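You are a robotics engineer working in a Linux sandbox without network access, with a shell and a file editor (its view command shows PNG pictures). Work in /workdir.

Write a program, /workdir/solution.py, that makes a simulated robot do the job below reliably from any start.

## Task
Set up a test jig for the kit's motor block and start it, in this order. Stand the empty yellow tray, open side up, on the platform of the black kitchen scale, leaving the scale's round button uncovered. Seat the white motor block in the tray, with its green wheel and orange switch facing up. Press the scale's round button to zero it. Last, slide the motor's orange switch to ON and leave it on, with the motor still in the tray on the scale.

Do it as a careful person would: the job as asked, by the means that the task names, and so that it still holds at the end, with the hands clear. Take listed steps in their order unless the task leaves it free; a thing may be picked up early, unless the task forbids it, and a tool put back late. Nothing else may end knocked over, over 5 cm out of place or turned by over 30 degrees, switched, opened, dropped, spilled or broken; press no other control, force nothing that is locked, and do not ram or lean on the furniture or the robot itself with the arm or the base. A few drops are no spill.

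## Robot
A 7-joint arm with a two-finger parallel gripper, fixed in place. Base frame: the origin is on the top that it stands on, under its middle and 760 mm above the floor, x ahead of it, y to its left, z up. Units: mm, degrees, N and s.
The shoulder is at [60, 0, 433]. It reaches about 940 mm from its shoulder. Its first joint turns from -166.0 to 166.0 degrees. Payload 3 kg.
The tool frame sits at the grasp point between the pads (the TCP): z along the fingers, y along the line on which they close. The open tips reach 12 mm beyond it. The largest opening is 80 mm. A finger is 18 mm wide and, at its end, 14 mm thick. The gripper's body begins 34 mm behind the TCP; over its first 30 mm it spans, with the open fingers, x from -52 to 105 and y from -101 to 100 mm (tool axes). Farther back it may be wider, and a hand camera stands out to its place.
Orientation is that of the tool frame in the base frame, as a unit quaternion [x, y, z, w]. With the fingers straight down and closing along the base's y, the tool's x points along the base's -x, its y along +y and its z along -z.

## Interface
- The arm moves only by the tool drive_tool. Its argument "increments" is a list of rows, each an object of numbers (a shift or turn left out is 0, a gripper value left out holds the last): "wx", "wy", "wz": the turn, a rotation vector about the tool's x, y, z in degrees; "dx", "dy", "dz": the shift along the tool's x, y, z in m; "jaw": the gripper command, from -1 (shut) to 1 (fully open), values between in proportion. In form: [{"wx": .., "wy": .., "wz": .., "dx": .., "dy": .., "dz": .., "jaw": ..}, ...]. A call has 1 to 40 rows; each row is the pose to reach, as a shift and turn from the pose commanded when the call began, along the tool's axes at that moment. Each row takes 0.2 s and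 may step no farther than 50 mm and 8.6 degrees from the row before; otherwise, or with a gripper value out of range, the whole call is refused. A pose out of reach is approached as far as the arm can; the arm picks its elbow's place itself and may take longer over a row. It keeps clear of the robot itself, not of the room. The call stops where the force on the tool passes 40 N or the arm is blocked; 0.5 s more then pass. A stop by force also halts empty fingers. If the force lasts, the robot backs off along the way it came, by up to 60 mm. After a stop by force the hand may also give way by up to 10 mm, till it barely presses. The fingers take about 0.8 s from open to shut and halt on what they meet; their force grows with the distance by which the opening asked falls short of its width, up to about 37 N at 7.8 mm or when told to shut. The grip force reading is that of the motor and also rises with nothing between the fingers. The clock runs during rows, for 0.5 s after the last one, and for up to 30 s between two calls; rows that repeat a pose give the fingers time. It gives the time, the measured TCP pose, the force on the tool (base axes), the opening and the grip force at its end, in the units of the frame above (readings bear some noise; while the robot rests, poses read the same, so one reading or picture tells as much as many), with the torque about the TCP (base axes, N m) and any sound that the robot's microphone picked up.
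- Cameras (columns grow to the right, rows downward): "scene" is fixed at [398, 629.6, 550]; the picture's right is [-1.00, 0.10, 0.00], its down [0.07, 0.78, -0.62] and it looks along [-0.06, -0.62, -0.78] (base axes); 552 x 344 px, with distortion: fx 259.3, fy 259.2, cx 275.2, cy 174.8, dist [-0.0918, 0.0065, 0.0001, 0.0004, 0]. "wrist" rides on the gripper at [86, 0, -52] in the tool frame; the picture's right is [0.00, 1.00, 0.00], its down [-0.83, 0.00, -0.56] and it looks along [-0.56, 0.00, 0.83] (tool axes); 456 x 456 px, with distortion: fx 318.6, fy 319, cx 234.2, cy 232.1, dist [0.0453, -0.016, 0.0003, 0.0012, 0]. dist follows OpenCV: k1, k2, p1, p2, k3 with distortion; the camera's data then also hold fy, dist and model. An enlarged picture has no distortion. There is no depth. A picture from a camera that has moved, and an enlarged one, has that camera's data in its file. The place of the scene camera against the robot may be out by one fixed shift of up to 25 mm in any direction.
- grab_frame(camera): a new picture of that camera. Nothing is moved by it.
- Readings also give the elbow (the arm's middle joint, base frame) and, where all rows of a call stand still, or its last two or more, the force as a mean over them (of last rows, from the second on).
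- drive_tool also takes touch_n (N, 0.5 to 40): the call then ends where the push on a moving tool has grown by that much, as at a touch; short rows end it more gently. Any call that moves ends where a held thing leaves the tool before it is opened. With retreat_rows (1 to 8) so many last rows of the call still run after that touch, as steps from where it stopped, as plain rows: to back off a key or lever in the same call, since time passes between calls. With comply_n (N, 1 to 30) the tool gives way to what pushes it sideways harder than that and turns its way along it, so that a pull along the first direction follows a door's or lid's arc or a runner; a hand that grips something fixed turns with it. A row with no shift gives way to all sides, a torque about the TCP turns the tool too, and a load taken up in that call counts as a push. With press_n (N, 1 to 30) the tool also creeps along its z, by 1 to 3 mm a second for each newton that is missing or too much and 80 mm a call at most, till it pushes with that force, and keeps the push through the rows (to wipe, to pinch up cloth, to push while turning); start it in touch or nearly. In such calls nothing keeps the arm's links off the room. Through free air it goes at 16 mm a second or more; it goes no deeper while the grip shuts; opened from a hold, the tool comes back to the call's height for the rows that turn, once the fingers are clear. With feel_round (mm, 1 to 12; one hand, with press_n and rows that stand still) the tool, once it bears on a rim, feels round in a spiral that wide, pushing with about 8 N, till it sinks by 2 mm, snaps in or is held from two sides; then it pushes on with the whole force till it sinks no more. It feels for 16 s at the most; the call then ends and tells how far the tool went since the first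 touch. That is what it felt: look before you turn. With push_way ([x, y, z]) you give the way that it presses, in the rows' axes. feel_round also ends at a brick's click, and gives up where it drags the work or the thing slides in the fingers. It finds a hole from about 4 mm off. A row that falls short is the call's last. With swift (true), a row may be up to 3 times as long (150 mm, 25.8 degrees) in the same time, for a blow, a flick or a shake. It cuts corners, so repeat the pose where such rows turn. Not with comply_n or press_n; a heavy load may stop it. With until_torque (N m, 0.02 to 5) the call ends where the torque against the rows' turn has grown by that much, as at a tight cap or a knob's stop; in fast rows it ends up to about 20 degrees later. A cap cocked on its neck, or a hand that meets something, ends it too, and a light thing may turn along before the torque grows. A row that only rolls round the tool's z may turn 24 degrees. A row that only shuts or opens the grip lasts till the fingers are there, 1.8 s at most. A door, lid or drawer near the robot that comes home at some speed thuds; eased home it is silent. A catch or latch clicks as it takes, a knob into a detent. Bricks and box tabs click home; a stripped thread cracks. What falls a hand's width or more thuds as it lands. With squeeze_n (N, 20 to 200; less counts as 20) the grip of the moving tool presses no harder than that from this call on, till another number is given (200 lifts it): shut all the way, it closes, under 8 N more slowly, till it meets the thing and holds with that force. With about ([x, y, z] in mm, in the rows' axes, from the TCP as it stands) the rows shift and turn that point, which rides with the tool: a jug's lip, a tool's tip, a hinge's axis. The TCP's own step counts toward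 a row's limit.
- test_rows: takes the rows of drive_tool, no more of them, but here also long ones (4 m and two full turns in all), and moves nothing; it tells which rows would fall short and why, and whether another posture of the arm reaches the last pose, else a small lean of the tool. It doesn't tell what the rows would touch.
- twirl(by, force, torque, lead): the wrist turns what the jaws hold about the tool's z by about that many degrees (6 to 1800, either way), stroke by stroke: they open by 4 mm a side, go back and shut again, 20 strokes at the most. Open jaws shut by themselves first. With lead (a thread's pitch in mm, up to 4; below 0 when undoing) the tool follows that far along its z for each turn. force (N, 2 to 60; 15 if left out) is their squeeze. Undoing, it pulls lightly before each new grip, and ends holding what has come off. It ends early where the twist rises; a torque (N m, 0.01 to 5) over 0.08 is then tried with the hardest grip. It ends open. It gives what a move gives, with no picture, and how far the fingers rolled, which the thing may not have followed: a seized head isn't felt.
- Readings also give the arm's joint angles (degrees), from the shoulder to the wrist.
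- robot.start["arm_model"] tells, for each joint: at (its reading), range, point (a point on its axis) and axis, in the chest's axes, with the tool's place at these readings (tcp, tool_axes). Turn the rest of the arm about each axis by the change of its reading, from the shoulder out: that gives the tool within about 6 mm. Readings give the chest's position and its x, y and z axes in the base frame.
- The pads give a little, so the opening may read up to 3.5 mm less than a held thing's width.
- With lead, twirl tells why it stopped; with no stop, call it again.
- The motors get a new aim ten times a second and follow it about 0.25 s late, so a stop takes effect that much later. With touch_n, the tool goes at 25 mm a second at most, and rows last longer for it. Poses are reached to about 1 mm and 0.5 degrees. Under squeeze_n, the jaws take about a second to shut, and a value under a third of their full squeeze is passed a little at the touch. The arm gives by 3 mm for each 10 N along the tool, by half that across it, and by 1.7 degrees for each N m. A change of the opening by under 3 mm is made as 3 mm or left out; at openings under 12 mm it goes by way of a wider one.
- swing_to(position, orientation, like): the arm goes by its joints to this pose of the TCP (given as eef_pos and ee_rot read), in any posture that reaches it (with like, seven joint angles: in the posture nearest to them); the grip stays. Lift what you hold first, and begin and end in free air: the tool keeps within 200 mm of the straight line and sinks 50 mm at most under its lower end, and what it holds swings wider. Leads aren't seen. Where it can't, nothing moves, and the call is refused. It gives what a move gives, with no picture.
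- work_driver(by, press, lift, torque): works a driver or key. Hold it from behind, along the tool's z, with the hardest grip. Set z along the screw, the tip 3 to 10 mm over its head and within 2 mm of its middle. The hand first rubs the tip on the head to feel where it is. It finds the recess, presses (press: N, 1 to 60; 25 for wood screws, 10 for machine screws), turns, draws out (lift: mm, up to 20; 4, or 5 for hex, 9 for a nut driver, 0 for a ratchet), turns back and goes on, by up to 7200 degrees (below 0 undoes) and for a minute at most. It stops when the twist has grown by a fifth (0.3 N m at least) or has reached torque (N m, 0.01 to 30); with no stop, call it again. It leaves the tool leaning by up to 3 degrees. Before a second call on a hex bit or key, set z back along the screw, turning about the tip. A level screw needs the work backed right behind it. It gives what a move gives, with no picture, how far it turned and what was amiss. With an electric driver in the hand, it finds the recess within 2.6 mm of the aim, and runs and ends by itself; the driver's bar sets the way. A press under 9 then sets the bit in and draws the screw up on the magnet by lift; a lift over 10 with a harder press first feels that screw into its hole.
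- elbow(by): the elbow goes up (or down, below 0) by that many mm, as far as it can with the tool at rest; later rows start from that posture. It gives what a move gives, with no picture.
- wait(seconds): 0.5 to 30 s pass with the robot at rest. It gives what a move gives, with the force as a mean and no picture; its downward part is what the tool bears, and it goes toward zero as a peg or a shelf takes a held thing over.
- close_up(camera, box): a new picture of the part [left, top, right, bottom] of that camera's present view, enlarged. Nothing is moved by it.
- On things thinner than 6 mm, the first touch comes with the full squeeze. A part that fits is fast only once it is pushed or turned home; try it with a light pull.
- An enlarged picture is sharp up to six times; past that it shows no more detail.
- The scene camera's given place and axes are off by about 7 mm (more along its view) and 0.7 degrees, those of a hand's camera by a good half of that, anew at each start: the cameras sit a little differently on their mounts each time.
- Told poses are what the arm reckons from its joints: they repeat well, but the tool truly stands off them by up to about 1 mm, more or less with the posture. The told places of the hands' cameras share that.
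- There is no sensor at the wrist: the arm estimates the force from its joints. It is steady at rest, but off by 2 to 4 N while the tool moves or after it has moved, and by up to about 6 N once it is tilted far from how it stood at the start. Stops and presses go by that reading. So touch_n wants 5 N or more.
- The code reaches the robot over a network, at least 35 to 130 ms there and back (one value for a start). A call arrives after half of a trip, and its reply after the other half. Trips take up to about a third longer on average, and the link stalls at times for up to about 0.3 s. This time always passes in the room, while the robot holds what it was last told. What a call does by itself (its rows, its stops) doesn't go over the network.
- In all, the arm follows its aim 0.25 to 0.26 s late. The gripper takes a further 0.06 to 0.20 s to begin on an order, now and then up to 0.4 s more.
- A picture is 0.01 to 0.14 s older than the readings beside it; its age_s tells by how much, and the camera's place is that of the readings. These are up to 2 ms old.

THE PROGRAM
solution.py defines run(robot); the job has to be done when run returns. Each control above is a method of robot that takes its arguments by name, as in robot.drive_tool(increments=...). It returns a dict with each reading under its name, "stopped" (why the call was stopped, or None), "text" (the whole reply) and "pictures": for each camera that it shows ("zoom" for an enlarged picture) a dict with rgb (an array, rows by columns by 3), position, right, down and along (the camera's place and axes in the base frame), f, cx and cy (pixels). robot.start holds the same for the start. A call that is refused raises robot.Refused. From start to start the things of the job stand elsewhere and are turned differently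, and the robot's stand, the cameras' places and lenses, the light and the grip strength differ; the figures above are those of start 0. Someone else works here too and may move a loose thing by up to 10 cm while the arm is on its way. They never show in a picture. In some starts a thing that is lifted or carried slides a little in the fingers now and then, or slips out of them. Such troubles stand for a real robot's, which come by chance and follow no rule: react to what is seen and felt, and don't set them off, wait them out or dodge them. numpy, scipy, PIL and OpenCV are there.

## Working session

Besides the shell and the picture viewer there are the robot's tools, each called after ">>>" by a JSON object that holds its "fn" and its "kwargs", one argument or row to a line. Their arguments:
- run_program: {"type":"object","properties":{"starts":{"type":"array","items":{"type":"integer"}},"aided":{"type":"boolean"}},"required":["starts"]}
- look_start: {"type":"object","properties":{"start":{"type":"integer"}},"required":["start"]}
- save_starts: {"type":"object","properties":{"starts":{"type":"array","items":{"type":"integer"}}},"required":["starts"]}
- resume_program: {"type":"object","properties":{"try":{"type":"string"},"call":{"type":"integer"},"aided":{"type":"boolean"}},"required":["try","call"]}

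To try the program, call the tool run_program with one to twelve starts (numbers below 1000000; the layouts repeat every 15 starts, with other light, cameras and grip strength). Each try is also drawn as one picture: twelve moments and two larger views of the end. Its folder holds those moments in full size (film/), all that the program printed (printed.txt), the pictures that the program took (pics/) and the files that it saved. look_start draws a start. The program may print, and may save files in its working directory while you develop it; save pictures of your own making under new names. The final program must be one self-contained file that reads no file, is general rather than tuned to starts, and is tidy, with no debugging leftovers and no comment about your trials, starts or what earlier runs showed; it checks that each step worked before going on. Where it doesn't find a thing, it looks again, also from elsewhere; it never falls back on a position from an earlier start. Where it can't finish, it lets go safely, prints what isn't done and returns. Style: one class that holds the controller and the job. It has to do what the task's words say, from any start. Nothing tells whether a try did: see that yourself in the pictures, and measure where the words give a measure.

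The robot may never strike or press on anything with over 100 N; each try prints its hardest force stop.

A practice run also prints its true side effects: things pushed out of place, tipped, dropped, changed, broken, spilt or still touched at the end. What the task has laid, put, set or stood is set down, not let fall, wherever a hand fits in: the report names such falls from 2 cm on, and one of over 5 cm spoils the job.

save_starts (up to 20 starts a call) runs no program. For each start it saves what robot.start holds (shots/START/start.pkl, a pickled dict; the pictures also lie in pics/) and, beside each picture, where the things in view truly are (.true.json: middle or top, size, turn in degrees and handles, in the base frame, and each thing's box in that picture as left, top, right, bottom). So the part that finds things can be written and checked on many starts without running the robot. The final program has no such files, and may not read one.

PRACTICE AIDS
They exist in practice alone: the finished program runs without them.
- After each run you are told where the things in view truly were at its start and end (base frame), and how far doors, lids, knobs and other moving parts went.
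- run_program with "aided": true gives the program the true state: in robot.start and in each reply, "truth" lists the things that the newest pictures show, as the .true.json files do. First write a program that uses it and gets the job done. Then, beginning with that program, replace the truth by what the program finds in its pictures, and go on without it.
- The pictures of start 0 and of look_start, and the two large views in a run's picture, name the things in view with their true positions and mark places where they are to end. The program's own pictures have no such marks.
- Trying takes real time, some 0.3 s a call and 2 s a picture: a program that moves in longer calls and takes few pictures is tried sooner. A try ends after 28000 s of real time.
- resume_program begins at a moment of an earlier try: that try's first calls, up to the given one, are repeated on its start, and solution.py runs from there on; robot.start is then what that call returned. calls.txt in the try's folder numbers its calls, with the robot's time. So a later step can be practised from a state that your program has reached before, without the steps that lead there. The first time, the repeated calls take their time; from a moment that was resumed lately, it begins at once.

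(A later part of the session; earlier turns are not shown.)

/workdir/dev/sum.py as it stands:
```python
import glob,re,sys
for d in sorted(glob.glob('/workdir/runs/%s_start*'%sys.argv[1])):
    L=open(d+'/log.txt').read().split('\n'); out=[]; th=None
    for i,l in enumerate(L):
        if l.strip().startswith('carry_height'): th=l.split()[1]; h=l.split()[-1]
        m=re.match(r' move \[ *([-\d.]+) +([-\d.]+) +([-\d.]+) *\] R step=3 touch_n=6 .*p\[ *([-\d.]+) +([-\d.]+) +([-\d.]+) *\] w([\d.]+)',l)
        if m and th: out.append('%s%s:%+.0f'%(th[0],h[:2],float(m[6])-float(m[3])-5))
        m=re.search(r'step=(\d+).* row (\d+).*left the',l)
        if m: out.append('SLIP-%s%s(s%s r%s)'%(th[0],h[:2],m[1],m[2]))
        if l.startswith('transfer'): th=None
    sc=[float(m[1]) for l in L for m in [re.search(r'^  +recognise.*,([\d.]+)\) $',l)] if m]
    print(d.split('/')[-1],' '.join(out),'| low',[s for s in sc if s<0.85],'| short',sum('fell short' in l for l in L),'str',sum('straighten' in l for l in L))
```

>>> {"fn": "run_program", "kwargs": {
  "starts": [60,61,62,63,64,65,66,67,68,69,70,71]
}}

```text
start 60: the program ran to its end; ended at 203 s after 116 calls; force stops 0; side effects: none; picture: runs/015_start60/film.png
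truly, at the start (base frame, mm): spares tray middle [463.0, 410.0, 14.0], turned 56.0 degrees; kitchen scale pan top [310.0, 256.0, 18.0], turned -135.0 degrees; kit motor middle [638.0, 587.0, 16.0], turned -58.0 degrees; spares tray top [463.0, 410.0, 4.0], turned 56.0 degrees; large section short pin middle [563.0, -9.0, 8.0], turned -49.0 degrees; eleven-hole beam middle [584.0, 58.0, 4.0], turned 161.0 degrees; large section long pin middle [551.0, -10.0, 4.0], turned 141.0 degrees; large section left cross beam middle [594.0, -34.0, 12.0], turned -39.0 degrees; large section short pin middle [587.0, -29.0, 8.0], turned -47.0 degrees; large section long pin middle [541.0, -23.0, 4.0], turned 141.0 degrees; small section long pin middle [613.0, -3.0, 4.0], turned 141.0 degrees; small section long pin middle [618.0, 4.0, 4.0], turned 141.0 degrees; small section long pin middle [628.0, 16.0, 4.0], turned 141.0 degrees; large section end beam middle [604.0, -22.0, 4.0], turned -39.0 degrees; small section long pin middle [633.0, 22.0, 4.0], turned 141.0 degrees; small section short pin middle [635.0, 31.0, 4.0], turned -39.0 degrees
truly, at the end (base frame, mm): spares tray middle [312.0, 258.0, 32.0], turned 45.0 degrees; kitchen scale pan top [310.0, 256.0, 18.0], turned -135.0 degrees; kit motor middle [312.0, 257.0, 38.0], turned -135.0 degrees; spares tray top [312.0, 258.0, 22.0], turned 45.0 degrees; kitchen scale tare button middle [197.0, 291.0, 19.0], slid to -0.0 (shut 0.0, open 2.0); motor switch middle [323.0, 268.0, 58.0], slid to 12.0 (shut 0.0, open 12.0); motor rotor middle [298.0, 243.0, 64.0], turned to 3293.0 degrees (shut 0.0, open 360.0); kitchen scale middle [297.0, 269.0, 9.0], turned -135.0 degrees; wing section front left panel middle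 [383.0, 90.0, 4.0], turned -160.0 degrees; wing section front right panel middle [301.0, 60.0, 4.0], turned -160.0 degrees; wing section slot beam middle [306.0, 45.0, 4.0], turned -160.0 degrees; wing section long pin middle [306.0, 45.0, 4.0], turned -70.0 degrees; wing section middle panel middle [392.0, 68.0, 4.0], turned -160.0 degrees; wing section long pin middle [291.0, 40.0, 4.0], turned -70.0 degrees; wing section back left panel middle [403.0, 38.0, 4.0], turned -160.0 degrees; wing section end beam middle [266.0, 14.0, 4.0], turned -70.0 degrees
truly, parts that move: kitchen scale tare button slides from 0 (shut) to 2 (open) mm: -0 at the start, -0 to 1.6 on the way, -0 at the end; motor switch slides from 0 (shut) to 12 (open) mm: 0 at the start, 0 to 12 on the way, 12 at the end; motor rotor turns from 0 (shut) to 360 (open) degrees: 0 at the start, 0 to 3293 on the way, 3293 at the end
The tray isn't where it was.
Done: tray on the scale
The motor isn't where it was.
Done: motor in the tray
Done: scale zeroed
Done: motor switched on

start 61: the program ran to its end; ended at 93 s after 65 calls; force stops 0; side effects: none; picture: runs/015_start61/film.png
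truly, at the start (base frame, mm): spares tray middle [560.0, 446.0, 14.0], turned -163.0 degrees; kitchen scale pan top [380.0, 327.0, 18.0], turned -135.0 degrees; kit motor middle [447.0, 545.0, 16.0], turned -116.0 degrees; spares tray top [560.0, 446.0, 4.0], turned -163.0 degrees; kitchen scale tare button middle [268.0, 361.0, 19.0], slid to -0.0 (shut 0.0, open 2.0); motor switch middle [459.0, 570.0, 36.0], slid to 0.0 (shut 0.0, open 12.0); kitchen scale middle [368.0, 339.0, 9.0], turned -135.0 degrees
truly, at the end (base frame, mm): spares tray middle [382.0, 329.0, 32.0], turned -135.0 degrees; kitchen scale pan top [380.0, 327.0, 18.0], turned -135.0 degrees; kit motor middle [382.0, 327.0, 38.0], turned -135.0 degrees; spares tray top [382.0, 329.0, 22.0], turned -135.0 degrees; kitchen scale tare button middle [268.0, 361.0, 19.0], slid to -0.0 (shut 0.0, open 2.0); motor switch middle [393.0, 338.0, 58.0], slid to 12.0 (shut 0.0, open 12.0); motor rotor middle [368.0, 313.0, 64.0], turned to 2087.0 degrees (shut 0.0, open 360.0); kitchen scale middle [368.0, 339.0, 9.0], turned -135.0 degrees; wing section front left panel middle [454.0, 161.0, 4.0], turned -160.0 degrees; wing section front right panel middle [371.0, 131.0, 4.0], turned -160.0 degrees; wing section slot beam middle [377.0, 116.0, 4.0], turned -160.0 degrees; wing section long pin middle [377.0, 116.0, 4.0], turned -70.0 degrees; wing section middle panel middle [462.0, 138.0, 4.0], turned -160.0 degrees; wing section end beam middle [337.0, 84.0, 4.0], turned -70.0 degrees; wing section back left panel middle [473.0, 108.0, 4.0], turned -160.0 degrees; wing section back right panel middle [391.0, 78.0, 4.0], turned -160.0 degrees
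truly, parts that move: kitchen scale tare button slides from 0 (shut) to 2 (open) mm: -0 at the start, -0 to 1.5 on the way, -0 at the end; motor switch slides from 0 (shut) to 12 (open) mm: 0 at the start, 0 to 12 on the way, 12 at the end; motor rotor turns from 0 (shut) to 360 (open) degrees: -0 at the start, -0 to 2087 on the way, 2087 at the end
Done: tray on the scale
Done: motor in the tray
Done: scale zeroed
Done: motor switched on

start 62: the program ran to its end; ended at 141 s after 90 calls; force stops 0; side effects: none; picture: runs/015_start62/film.png
truly, at the start (base frame, mm): spares tray middle [472.0, 464.0, 14.0], turned 133.0 degrees; kitchen scale pan top [345.0, 291.0, 18.0], turned -135.0 degrees; kit motor middle [654.0, 554.0, 16.0], turned 175.0 degrees; spares tray top [472.0, 464.0, 4.0], turned 133.0 degrees; kitchen scale tare button middle [233.0, 326.0, 19.0], slid to -0.0 (shut 0.0, open 2.0); motor switch middle [682.0, 551.0, 36.0], slid to 0.0 (shut 0.0, open 12.0); kitchen scale middle [332.0, 304.0, 9.0], turned -135.0 degrees
truly, at the end (base frame, mm): spares tray middle [345.0, 291.0, 32.0], turned 45.0 degrees; kitchen scale pan top [345.0, 291.0, 18.0], turned -135.0 degrees; kit motor middle [342.0, 291.0, 38.0], turned -135.0 degrees; spares tray top [345.0, 291.0, 22.0], turned 45.0 degrees; kitchen scale tare button middle [233.0, 326.0, 19.0], slid to -0.0 (shut 0.0, open 2.0); motor switch middle [353.0, 302.0, 58.0], slid to 12.0 (shut 0.0, open 12.0); motor rotor middle [328.0, 277.0, 64.0], turned to 1939.4 degrees (shut 0.0, open 360.0); kitchen scale middle [332.0, 304.0, 9.0], turned -135.0 degrees; wing section front right panel middle [336.0, 95.0, 4.0], turned -160.0 degrees; wing section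 front left panel middle [419.0, 126.0, 4.0], turned -160.0 degrees; wing section slot beam middle [341.0, 80.0, 4.0], turned -160.0 degrees; wing section long pin middle [341.0, 80.0, 4.0], turned -70.0 degrees; wing section middle panel middle [427.0, 103.0, 4.0], turned -160.0 degrees; wing section end beam middle [302.0, 49.0, 4.0], turned -70.0 degrees; wing section back right panel middle [355.0, 43.0, 4.0], turned -160.0 degrees; wing section back left panel middle [438.0, 73.0, 4.0], turned -160.0 degrees
truly, parts that move: kitchen scale tare button slides from 0 (shut) to 2 (open) mm: -0 at the start, -0 to 1.7 on the way, -0 at the end; motor switch slides from 0 (shut) to 12 (open) mm: 0 at the start, 0 to 12 on the way, 12 at the end; motor rotor turns from 0 (shut) to 360 (open) degrees: 0 at the start, 0 to 1939.4 on the way, 1939.4 at the end
The tray isn't where it was.
Done: tray on the scale
Done: motor in the tray
Done: scale zeroed
Done: motor switched on

start 63: the program ran to its end; ended at 141 s after 84 calls; force stops 0; side effects: none; picture: runs/015_start63/film.png
truly, at the start (base frame, mm): spares tray middle [433.0, 412.0, 14.0], turned -72.0 degrees; kitchen scale pan top [310.0, 256.0, 18.0], turned -135.0 degrees; kit motor middle [586.0, 644.0, 16.0], turned -13.0 degrees; spares tray top [433.0, 412.0, 4.0], turned -72.0 degrees; kitchen scale middle [297.0, 269.0, 9.0], turned -135.0 degrees; fifteen-hole beam middle [627.0, 228.0, 4.0], turned -175.0 degrees; fifteen-hole beam middle [629.0, 219.0, 4.0], turned -175.0 degrees; wide panel middle [639.0, 289.0, 4.0], turned -90.0 degrees; wing section front left panel middle [383.0, 90.0, 4.0], turned -160.0 degrees; short pin middle [639.0, 182.0, 2.0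], turned 164.0 degrees; short pin middle [635.0, 160.0, 2.0], turned 99.0 degrees; short pin middle [641.0, 160.0, 2.0], turned 98.0 degrees; wing section middle panel middle [392.0, 68.0, 4.0], turned -160.0 degrees; wing section back left panel middle [403.0, 38.0, 4.0], turned -160.0 degrees; long pin middle [630.0, 97.0, 2.0], turned -162.0 degrees; eleven-hole beam middle [584.0, 58.0, 4.0], turned 161.0 degrees
truly, at the end (base frame, mm): spares tray middle [311.0, 258.0, 32.0], turned -135.0 degrees; kit motor middle [308.0, 257.0, 38.0], turned -134.0 degrees; spares tray top [311.0, 258.0, 22.0], turned -135.0 degrees; kitchen scale tare button middle [197.0, 291.0, 19.0], slid to -0.0 (shut 0.0, open 2.0); motor switch middle [320.0, 268.0, 58.0], slid to 12.0 (shut 0.0, open 12.0); motor rotor middle [294.0, 242.0, 64.0], turned to 2004.2 degrees (shut 0.0, open 360.0); kitchen scale middle [297.0, 269.0, 9.0], turned -135.0 degrees; wing section front left panel middle [383.0, 90.0, 4.0], turned -160.0 degrees; wing section front right panel middle [301.0, 60.0, 4.0], turned -160.0 degrees; wing section slot beam middle [306.0, 45.0, 4.0], turned -160.0 degrees; wing section long pin middle [306.0, 45.0, 4.0], turned -70.0 degrees; wing section middle panel middle [392.0, 68.0, 4.0], turned -160.0 degrees; wing section long pin middle [291.0, 40.0, 4.0], turned -70.0 degrees; wing section back left panel middle [403.0, 38.0, 4.0], turned -160.0 degrees; wing section back right panel middle [320.0, 8.0, 4.0], turned -160.0 degrees; fifteen-hole beam middle [627.0, 228.0, 4.0], turned -175.0 degrees
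truly, parts that move: kitchen scale tare button slides from 0 (shut) to 2 (open) mm: -0 at the start, -0 to 1.7 on the way, -0 at the end; motor switch slides from 0 (shut) to 12 (open) mm: 0 at the start, 0 to 12 on the way, 12 at the end; motor rotor turns from 0 (shut) to 360 (open) degrees: -0 at the start, -0 to 2004.2 on the way, 2004.2 at the end
Done: tray on the scale
Done: motor in the tray
Done: scale zeroed
Done: motor switched on

start 64: the program ran to its end; ended at 129 s after 88 calls; force stops 0; side effects: none; picture: runs/015_start64/film.png
truly, at the start (base frame, mm): spares tray middle [634.0, 10.0, 14.0], turned -78.0 degrees; kitchen scale pan top [450.0, -38.0, 18.0], turned 180.0 degrees; kit motor middle [901.0, 11.0, 16.0], turned 156.0 degrees; spares tray top [634.0, 10.0, 4.0], turned -78.0 degrees; kitchen scale tare button middle [395.0, 66.0, 19.0], slid to -0.0 (shut 0.0, open 2.0); motor switch middle [926.0, -1.0, 36.0], slid to 0.0 (shut 0.0, open 12.0); kitchen scale middle [450.0, -20.0, 9.0], turned 180.0 degrees; wing section front left panel middle [385.0, -207.0, 4.0], turned 155.0 degrees; wing section middle panel middle [375.0, -229.0, 4.0], turned 155.0 degrees; wing section front right panel middle [305.0, -170.0, 4.0], turned 155.0 degrees; wing section slot beam middle [298.0, -185.0, 4.0], turned 155.0 degrees; wing section back left panel middle [361.0, -258.0, 4.0], turned 155.0 degrees; wing section back right panel middle [281.0, -221.0, 4.0], turned 155.0 degrees; wing section end beam middle [248.0, -179.0, 4.0], turned -115.0 degrees; fifteen-hole beam middle [654.0, -282.0, 4.0], turned 140.0 degrees; fifteen-hole beam middle [650.0, -290.0, 4.0], turned 140.0 degrees
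truly, at the end (base frame, mm): spares tray middle [451.0, -38.0, 32.0], turned 180.0 degrees; kitchen scale pan top [450.0, -38.0, 18.0], turned 180.0 degrees; kit motor middle [448.0, -36.0, 38.0], turned 180.0 degrees; spares tray top [451.0, -38.0, 22.0], turned 180.0 degrees; kitchen scale tare button middle [395.0, 66.0, 19.0], slid to -0.0 (shut 0.0, open 2.0); motor switch middle [464.0, -37.0, 58.0], slid to 12.0 (shut 0.0, open 12.0); motor rotor middle [428.0, -36.0, 64.0], turned to 1950.2 degrees (shut 0.0, open 360.0); kitchen scale middle [450.0, -20.0, 9.0], turned 180.0 degrees; wing section front right panel middle [305.0, -170.0, 4.0], turned 155.0 degrees; wing section front left panel middle [385.0, -207.0, 4.0], turned 155.0 degrees; wing section slot beam middle [298.0, -185.0, 4.0], turned 155.0 degrees; wing section long pin middle [298.0, -185.0, 4.0], turned -115.0 degrees; wing section long pin middle [284.0, -178.0, 4.0], turned -115.0 degrees; wing section middle panel middle [375.0, -229.0, 4.0], turned 155.0 degrees; wing section end beam middle [248.0, -179.0, 4.0], turned -115.0 degrees; wing section back right panel middle [281.0, -221.0, 4.0], turned 155.0 degrees
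truly, parts that move: kitchen scale tare button slides from 0 (shut) to 2 (open) mm: -0 at the start, -0 to 1.6 on the way, -0 at the end; motor switch slides from 0 (shut) to 12 (open) mm: 0 at the start, 0 to 12 on the way, 12 at the end; motor rotor turns from 0 (shut) to 360 (open) degrees: -0 at the start, -0 to 1950.2 on the way, 1950.2 at the end
Done: tray on the scale
The motor isn't where it was.
Done: motor in the tray
Done: scale zeroed
Done: motor switched on

start 65: the program ran to its end; ended at 130 s after 81 calls; force stops 0; side effects: none; picture: runs/015_start65/film.png
truly, at the start (base frame, mm): spares tray middle [479.0, 423.0, 14.0], turned -90.0 degrees; kitchen scale pan top [310.0, 256.0, 18.0], turned -135.0 degrees; kit motor middle [626.0, 557.0, 16.0], turned -179.0 degrees; spares tray top [479.0, 423.0, 4.0], turned -90.0 degrees; kitchen scale tare button middle [197.0, 291.0, 19.0], slid to -0.0 (shut 0.0, open 2.0); motor switch middle [654.0, 557.0, 36.0], slid to 0.0 (shut 0.0, open 12.0); kitchen scale middle [297.0, 269.0, 9.0], turned -135.0 degrees
truly, at the end (base frame, mm): spares tray middle [309.0, 257.0, 32.0], turned -135.0 degrees; kitchen scale pan top [310.0, 256.0, 18.0], turned -135.0 degrees; kit motor middle [306.0, 254.0, 38.0], turned -135.0 degrees; spares tray top [309.0, 257.0, 22.0], turned -135.0 degrees; kitchen scale tare button middle [197.0, 291.0, 19.0], slid to -0.0 (shut 0.0, open 2.0); motor switch middle [317.0, 266.0, 58.0], slid to 12.0 (shut 0.0, open 12.0); motor rotor middle [292.0, 240.0, 64.0], turned to 2076.2 degrees (shut 0.0, open 360.0); kitchen scale middle [297.0, 269.0, 9.0], turned -135.0 degrees; wing section front left panel middle [383.0, 90.0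, 4.0], turned -160.0 degrees; wing section front right panel middle [301.0, 60.0, 4.0], turned -160.0 degrees; wing section middle panel middle [392.0, 68.0, 4.0], turned -160.0 degrees; wing section slot beam middle [306.0, 45.0, 4.0], turned -160.0 degrees; wing section long pin middle [306.0, 45.0, 4.0], turned -70.0 degrees; wing section long pin middle [291.0, 40.0, 4.0], turned -70.0 degrees; wing section back left panel middle [403.0, 38.0, 4.0], turned -160.0 degrees; wing section end beam middle [266.0, 14.0, 4.0], turned -70.0 degrees
truly, parts that move: kitchen scale tare button slides from 0 (shut) to 2 (open) mm: -0 at the start, -0 to 1.5 on the way, -0 at the end; motor switch slides from 0 (shut) to 12 (open) mm: 0 at the start, 0 to 12 on the way, 12 at the end; motor rotor turns from 0 (shut) to 360 (open) degrees: 0 at the start, 0 to 2076.2 on the way, 2076.2 at the end
Done: tray on the scale
Done: motor in the tray
Done: scale zeroed
Done: motor switched on

start 66: the program ran to its end; ended at 97 s after 65 calls; force stops 0; side effects: none; picture: runs/015_start66/film.png
truly, at the start (base frame, mm): spares tray middle [557.0, 383.0, 14.0], turned -129.0 degrees; kitchen scale pan top [345.0, 291.0, 18.0], turned -135.0 degrees; kit motor middle [550.0, 550.0, 16.0], turned -44.0 degrees; spares tray top [557.0, 383.0, 4.0], turned -129.0 degrees; kitchen scale tare button middle [233.0, 326.0, 19.0], slid to -0.0 (shut 0.0, open 2.0); motor switch middle [530.0, 570.0, 36.0], slid to 0.0 (shut 0.0, open 12.0); wing section left edge pin middle [467.0, 62.0, 4.0], turned -70.0 degrees; wing section back left panel middle [438.0, 73.0, 4.0], turned -160.0 degrees; short pin middle [433.0, 39.0, 2.0], turned -157.0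 degrees; wing section right edge pin middle [422.0, 46.0, 4.0], turned -70.0 degrees; wing section middle panel middle [427.0, 103.0, 4.0], turned -160.0 degrees; large section short pin middle [538.0, -28.0, 4.0], turned -39.0 degrees; large section long pin middle [556.0, -12.0, 4.0], turned 141.0 degrees; large section front beam middle [551.0, -18.0, 4.0], turned -129.0 degrees; large section long pin middle [561.0, -6.0, 4.0], turned 141.0 degrees; large section long pin middle [566.0, 0.0, 4.0], turned 141.0 degrees
truly, at the end (base frame, mm): spares tray middle [345.0, 291.0, 32.0], turned -135.0 degrees; kitchen scale pan top [345.0, 291.0, 18.0], turned -135.0 degrees; kit motor middle [345.0, 290.0, 38.0], turned -135.0 degrees; spares tray top [345.0, 291.0, 22.0], turned -135.0 degrees; kitchen scale tare button middle [233.0, 326.0, 19.0], slid to -0.0 (shut 0.0, open 2.0); motor switch middle [356.0, 302.0, 58.0], slid to 12.0 (shut 0.0, open 12.0); motor rotor middle [330.0, 276.0, 64.0], turned to 1853.0 degrees (shut 0.0, open 360.0); kitchen scale middle [332.0, 304.0, 9.0], turned -135.0 degrees; wing section front left panel middle [419.0, 126.0, 4.0], turned -160.0 degrees; wing section front right panel middle [336.0, 95.0, 4.0], turned -160.0 degrees; wing section slot beam middle [341.0, 80.0, 4.0], turned -160.0 degrees; wing section long pin middle [341.0, 80.0, 4.0], turned -70.0 degrees; wing section long pin middle [326.0, 75.0, 4.0], turned -70.0 degrees; wing section middle panel middle [427.0, 103.0, 4.0], turned -160.0 degrees; wing section end beam middle [302.0, 49.0, 4.0], turned -70.0 degrees; wing section back left panel middle [438.0, 73.0, 4.0], turned -160.0 degrees
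truly, parts that move: kitchen scale tare button slides from 0 (shut) to 2 (open) mm: -0 at the start, -0 to 1.4 on the way, -0 at the end; motor switch slides from 0 (shut) to 12 (open) mm: 0 at the start, 0 to 12 on the way, 12 at the end; motor rotor turns from 0 (shut) to 360 (open) degrees: 0 at the start, 0 to 1853 on the way, 1853 at the end
Done: tray on the scale
Done: motor in the tray
Done: scale zeroed
Done: motor switched on

start 67: the program ran to its end; ended at 101 s after 67 calls; force stops 0; side effects: none; picture: runs/015_start67/film.png
truly, at the start (base frame, mm): spares tray middle [432.0, 443.0, 14.0], turned 142.0 degrees; kitchen scale pan top [345.0, 291.0, 18.0], turned -135.0 degrees; kit motor middle [519.0, 620.0, 16.0], turned -112.0 degrees; spares tray top [432.0, 443.0, 4.0], turned 142.0 degrees; kitchen scale tare button middle [233.0, 326.0, 19.0], slid to -0.0 (shut 0.0, open 2.0); motor switch middle [529.0, 645.0, 36.0], slid to 0.0 (shut 0.0, open 12.0)
truly, at the end (base frame, mm): spares tray middle [345.0, 293.0, 32.0], turned 45.0 degrees; kitchen scale pan top [345.0, 291.0, 18.0], turned -135.0 degrees; kit motor middle [345.0, 292.0, 38.0], turned -134.0 degrees; spares tray top [345.0, 293.0, 22.0], turned 45.0 degrees; kitchen scale tare button middle [233.0, 326.0, 19.0], slid to -0.0 (shut 0.0, open 2.0); motor switch middle [356.0, 303.0, 58.0], slid to 12.0 (shut 0.0, open 12.0); motor rotor middle [331.0, 278.0, 64.0], turned to 2040.2 degrees (shut 0.0, open 360.0); kitchen scale middle [332.0, 304.0, 9.0], turned -135.0 degrees; wing section front left panel middle [419.0, 126.0, 4.0], turned -160.0 degrees; wing section front right panel middle [336.0, 95.0, 4.0], turned -160.0 degrees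; wing section slot beam middle [341.0, 80.0, 4.0], turned -160.0 degrees; wing section long pin middle [341.0, 80.0, 4.0], turned -70.0 degrees; wing section middle panel middle [427.0, 103.0, 4.0], turned -160.0 degrees; wing section end beam middle [302.0, 49.0, 4.0], turned -70.0 degrees; wing section back left panel middle [438.0, 73.0, 4.0], turned -160.0 degrees; wing section back right panel middle [355.0, 43.0, 4.0], turned -160.0 degrees
truly, parts that move: kitchen scale tare button slides from 0 (shut) to 2 (open) mm: -0 at the start, -0 to 1.6 on the way, -0 at the end; motor switch slides from 0 (shut) to 12 (open) mm: 0 at the start, 0 to 12 on the way, 12 at the end; motor rotor turns from 0 (shut) to 360 (open) degrees: 0 at the start, 0 to 2040.2 on the way, 2040.2 at the end
Done: tray on the scale
Done: motor in the tray
Done: scale zeroed
Done: motor switched on

start 68: the program ran to its end; ended at 100 s after 65 calls; force stops 0; side effects: none; picture: runs/015_start68/film.png
truly, at the start (base frame, mm): spares tray middle [486.0, 441.0, 14.0], turned 131.0 degrees; kitchen scale pan top [345.0, 291.0, 18.0], turned -135.0 degrees; kit motor middle [556.0, 558.0, 16.0], turned 30.0 degrees; spares tray top [486.0, 441.0, 4.0], turned 131.0 degrees; kitchen scale tare button middle [233.0, 326.0, 19.0], slid to -0.0 (shut 0.0, open 2.0); motor switch middle [532.0, 544.0, 36.0], slid to 0.0 (shut 0.0, open 12.0); kitchen scale middle [332.0, 304.0, 9.0], turned -135.0 degrees; wing section front right panel middle [336.0, 95.0, 4.0], turned -160.0 degrees; wing section slot beam middle [341.0, 80.0, 4.0], turned -160.0 degrees; wing section front left panel middle [419.0, 126.0, 4.0], turned -160.0 degrees; wing section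 end beam middle [302.0, 49.0, 4.0], turned -70.0 degrees; wing section middle panel middle [427.0, 103.0, 4.0], turned -160.0 degrees
truly, at the end (base frame, mm): spares tray middle [346.0, 290.0, 32.0], turned 45.0 degrees; kitchen scale pan top [345.0, 291.0, 18.0], turned -135.0 degrees; kit motor middle [348.0, 293.0, 38.0], turned 45.0 degrees; spares tray top [346.0, 290.0, 22.0], turned 45.0 degrees; kitchen scale tare button middle [233.0, 326.0, 19.0], slid to -0.0 (shut 0.0, open 2.0); motor switch middle [337.0, 281.0, 58.0], slid to 12.0 (shut 0.0, open 12.0); motor rotor middle [363.0, 307.0, 64.0], turned to 2209.4 degrees (shut 0.0, open 360.0); kitchen scale middle [332.0, 304.0, 9.0], turned -135.0 degrees; wing section front left panel middle [419.0, 126.0, 4.0], turned -160.0 degrees; wing section front right panel middle [336.0, 95.0, 4.0], turned -160.0 degrees; wing section slot beam middle [341.0, 80.0, 4.0], turned -160.0 degrees; wing section long pin middle [341.0, 80.0, 4.0], turned -70.0 degrees; wing section middle panel middle [427.0, 103.0, 4.0], turned -160.0 degrees; wing section end beam middle [302.0, 49.0, 4.0], turned -70.0 degrees; wing section back left panel middle [438.0, 73.0, 4.0], turned -160.0 degrees; wing section back right panel middle [355.0, 43.0, 4.0], turned -160.0 degrees
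truly, parts that move: kitchen scale tare button slides from 0 (shut) to 2 (open) mm: -0 at the start, -0 to 1.6 on the way, -0 at the end; motor switch slides from 0 (shut) to 12 (open) mm: 0 at the start, 0 to 12 on the way, 12 at the end; motor rotor turns from 0 (shut) to 360 (open) degrees: 0 at the start, 0 to 2209.4 on the way, 2209.4 at the end
Done: tray on the scale
Done: motor in the tray
Done: scale zeroed
Done: motor switched on

start 69: the program ran to its end; ended at 108 s after 70 calls; force stops 0; side effects: none; picture: runs/015_start69/film.png
truly, at the start (base frame, mm): spares tray middle [542.0, 408.0, 14.0], turned -35.0 degrees; kitchen scale pan top [345.0, 291.0, 18.0], turned -135.0 degrees; kit motor middle [646.0, 507.0, 16.0], turned -86.0 degrees; spares tray top [542.0, 408.0, 4.0], turned -35.0 degrees; wing section left edge pin middle [467.0, 62.0, 4.0], turned -70.0 degrees; large section long pin middle [566.0, 0.0, 4.0], turned 141.0 degrees; large section long pin middle [577.0, 13.0, 4.0], turned 141.0 degrees; large section long pin middle [561.0, -6.0, 4.0], turned 141.0 degrees; large section long pin middle [556.0, -12.0, 4.0], turned 141.0 degrees; large section long pin middle [587.0, 25.0, 4.0], turned 141.0 degrees; large section front beam middle [551.0, -18.0, 4.0], turned -129.0 degrees; large section short pin middle [538.0, -28.0, 4.0], turned -39.0 degrees; wing section back left panel middle [438.0, 73.0, 4.0], turned -160.0 degrees; large section front left panel middle [590.0, -9.0, 4.0], turned -129.0 degrees; large section long pin middle [531.0, -43.0, 4.0], turned 141.0 degrees; short pin middle [433.0, 39.0, 2.0], turned -157.0 degrees
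truly, at the end (base frame, mm): spares tray middle [344.0, 292.0, 32.0], turned -135.0 degrees; kitchen scale pan top [345.0, 291.0, 18.0], turned -135.0 degrees; kit motor middle [342.0, 290.0, 38.0], turned -135.0 degrees; spares tray top [344.0, 292.0, 22.0], turned -135.0 degrees; kitchen scale tare button middle [233.0, 326.0, 19.0], slid to -0.0 (shut 0.0, open 2.0); motor switch middle [353.0, 301.0, 58.0], slid to 12.0 (shut 0.0, open 12.0); motor rotor middle [327.0, 276.0, 64.0], turned to 1874.6 degrees (shut 0.0, open 360.0); kitchen scale middle [332.0, 304.0, 9.0], turned -135.0 degrees; wing section front right panel middle [336.0, 95.0, 4.0], turned -160.0 degrees; wing section front left panel middle [419.0, 126.0, 4.0], turned -160.0 degrees; wing section slot beam middle [341.0, 80.0, 4.0], turned -160.0 degrees; wing section long pin middle [341.0, 80.0, 4.0], turned -70.0 degrees; wing section middle panel middle [427.0, 103.0, 4.0], turned -160.0 degrees; wing section end beam middle [302.0, 49.0, 4.0], turned -70.0 degrees; wing section back right panel middle [355.0, 43.0, 4.0], turned -160.0 degrees; wing section back left panel middle [438.0, 73.0, 4.0], turned -160.0 degrees
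truly, parts that move: kitchen scale tare button slides from 0 (shut) to 2 (open) mm: -0 at the start, -0 to 1.5 on the way, -0 at the end; motor rotor turns from 0 (shut) to 360 (open) degrees: -0 at the start, -0 to 1874.6 on the way, 1874.6 at the end; motor switch slides from 0 (shut) to 12 (open) mm: 0 at the start, 0 to 12 on the way, 12 at the end
Done: tray on the scale
Done: motor in the tray
Done: scale zeroed
Done: motor switched on

start 70: the program ran to its end; ended at 177 s after 121 calls; force stops 0; side effects: none; picture: runs/015_start70/film.png
truly, at the start (base frame, mm): spares tray middle [617.0, 21.0, 14.0], turned -60.0 degrees; kitchen scale pan top [400.0, -38.0, 18.0], turned 180.0 degrees; kit motor middle [859.0, 35.0, 16.0], turned 22.0 degrees; spares tray top [617.0, 21.0, 4.0], turned -60.0 degrees; kitchen scale tare button middle [345.0, 66.0, 19.0], slid to -0.0 (shut 0.0, open 2.0); motor switch middle [833.0, 24.0, 36.0], slid to 0.0 (shut 0.0, open 12.0); kitchen scale middle [400.0, -20.0, 9.0], turned 180.0 degrees
truly, at the end (base frame, mm): spares tray middle [401.0, -39.0, 32.0], turned 180.0 degrees; kitchen scale pan top [400.0, -38.0, 18.0], turned 180.0 degrees; kit motor middle [407.0, -38.0, 38.0], turned 0.0 degrees; spares tray top [401.0, -39.0, 22.0], turned 180.0 degrees; kitchen scale tare button middle [345.0, 66.0, 19.0], slid to -0.0 (shut 0.0, open 2.0); motor switch middle [391.0, -38.0, 58.0], slid to 12.0 (shut 0.0, open 12.0); motor rotor middle [427.0, -38.0, 64.0], turned to 2047.4 degrees (shut 0.0, open 360.0); kitchen scale middle [400.0, -20.0, 9.0], turned 180.0 degrees; wing section front left panel middle [335.0, -207.0, 4.0], turned 155.0 degrees; wing section front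 right panel middle [255.0, -170.0, 4.0], turned 155.0 degrees; wing section middle panel middle [325.0, -229.0, 4.0], turned 155.0 degrees; wing section slot beam middle [248.0, -185.0, 4.0], turned 155.0 degrees; wing section long pin middle [248.0, -185.0, 4.0], turned -115.0 degrees; wing section long pin middle [234.0, -178.0, 4.0], turned -115.0 degrees; wing section back left panel middle [311.0, -258.0, 4.0], turned 155.0 degrees; wing section end beam middle [198.0, -179.0, 4.0], turned -115.0 degrees
truly, parts that move: kitchen scale tare button slides from 0 (shut) to 2 (open) mm: -0 at the start, -0 to 1.6 on the way, -0 at the end; motor switch slides from 0 (shut) to 12 (open) mm: 0 at the start, 0 to 12 on the way, 12 at the end; motor rotor turns from 0 (shut) to 360 (open) degrees: -0 at the start, -0 to 2047.4 on the way, 2047.4 at the end
Done: tray on the scale
The motor isn't where it was.
The motor slipped out of the fingers.
The motor slipped out of the fingers.
Done: motor in the tray
Done: scale zeroed
Done: motor switched on

start 71: the program ran to its end; ended at 132 s after 84 calls; force stops 0; side effects: none; picture: runs/015_start71/film.png
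truly, at the start (base frame, mm): spares tray middle [485.0, 409.0, 14.0], turned -31.0 degrees; kitchen scale pan top [310.0, 256.0, 18.0], turned -135.0 degrees; kit motor middle [568.0, 633.0, 16.0], turned -115.0 degrees; spares tray top [485.0, 409.0, 4.0], turned -31.0 degrees; kitchen scale tare button middle [197.0, 291.0, 19.0], slid to -0.0 (shut 0.0, open 2.0); motor switch middle [580.0, 658.0, 36.0], slid to 0.0 (shut 0.0, open 12.0); kitchen scale middle [297.0, 269.0, 9.0], turned -135.0 degrees
truly, at the end (base frame, mm): spares tray middle [312.0, 253.0, 32.0], turned -135.0 degrees; kitchen scale pan top [310.0, 256.0, 18.0], turned -135.0 degrees; kit motor middle [309.0, 255.0, 38.0], turned -135.0 degrees; spares tray top [312.0, 253.0, 22.0], turned -135.0 degrees; kitchen scale tare button middle [197.0, 291.0, 19.0], slid to -0.0 (shut 0.0, open 2.0); motor switch middle [320.0, 266.0, 58.0], slid to 12.0 (shut 0.0, open 12.0); motor rotor middle [295.0, 240.0, 64.0], turned to 2169.8 degrees (shut 0.0, open 360.0); kitchen scale middle [297.0, 269.0, 9.0], turned -135.0 degrees; wing section front left panel middle [383.0, 90.0, 4.0], turned -160.0 degrees; wing section front right panel middle [301.0, 60.0, 4.0], turned -160.0 degrees; wing section middle panel middle [392.0, 68.0, 4.0], turned -160.0 degrees; wing section slot beam middle [306.0, 45.0, 4.0], turned -160.0 degrees; wing section long pin middle [306.0, 45.0, 4.0], turned -70.0 degrees; wing section long pin middle [291.0, 40.0, 4.0], turned -70.0 degrees; wing section back left panel middle [403.0, 38.0, 4.0], turned -160.0 degrees; wing section back right panel middle [320.0, 7.0, 4.0], turned -160.0 degrees
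truly, parts that move: kitchen scale tare button slides from 0 (shut) to 2 (open) mm: -0 at the start, -0 to 1.5 on the way, -0 at the end; motor switch slides from 0 (shut) to 12 (open) mm: 0 at the start, 0 to 12 on the way, 12 at the end; motor rotor turns from 0 (shut) to 360 (open) degrees: -0 at the start, -0 to 2169.8 on the way, 2169.8 at the end
Done: tray on the scale
Done: motor in the tray
Done: scale zeroed
Done: motor switched on
```

```bash
cd /workdir; python3 dev/sum.py 015
```

```text
015_start60 t39:+1 m29:+4 m29:+5 m67:-0 | low [] | short 4 str 3
015_start61 t67:+1 m67:+1 | low [] | short 0 str 0
015_start62 t67:+0 m29:+1 m67:+1 | low [] | short 0 str 0
015_start63 t38:+6 t38:+6 m29:+2 m67:+0 | low [] | short 0 str 0
015_start64 t38:+1 m29:+0 m67:-0 | low [] | short 0 str 1
015_start65 t38:+0 m29:-0 m67:+1 | low [] | short 0 str 0
015_start66 t67:+4 m67:-0 | low [] | short 0 str 0
015_start67 t39:+0 m67:+1 | low [] | short 0 str 0
015_start68 t67:+0 m67:+1 | low [] | short 0 str 0
015_start69 t66:+6 t66:+6 m67:+0 | low [] | short 0 str 1
015_start70 t38:+0 m29:-1 SLIP-m67(s25 r11) SLIP-m67(s10 r7) m67:+0 | low [] | short 0 str 1
015_start71 t38:+6 t38:+6 m29:-0 m67:-1 | low [] | short 0 str 0
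```

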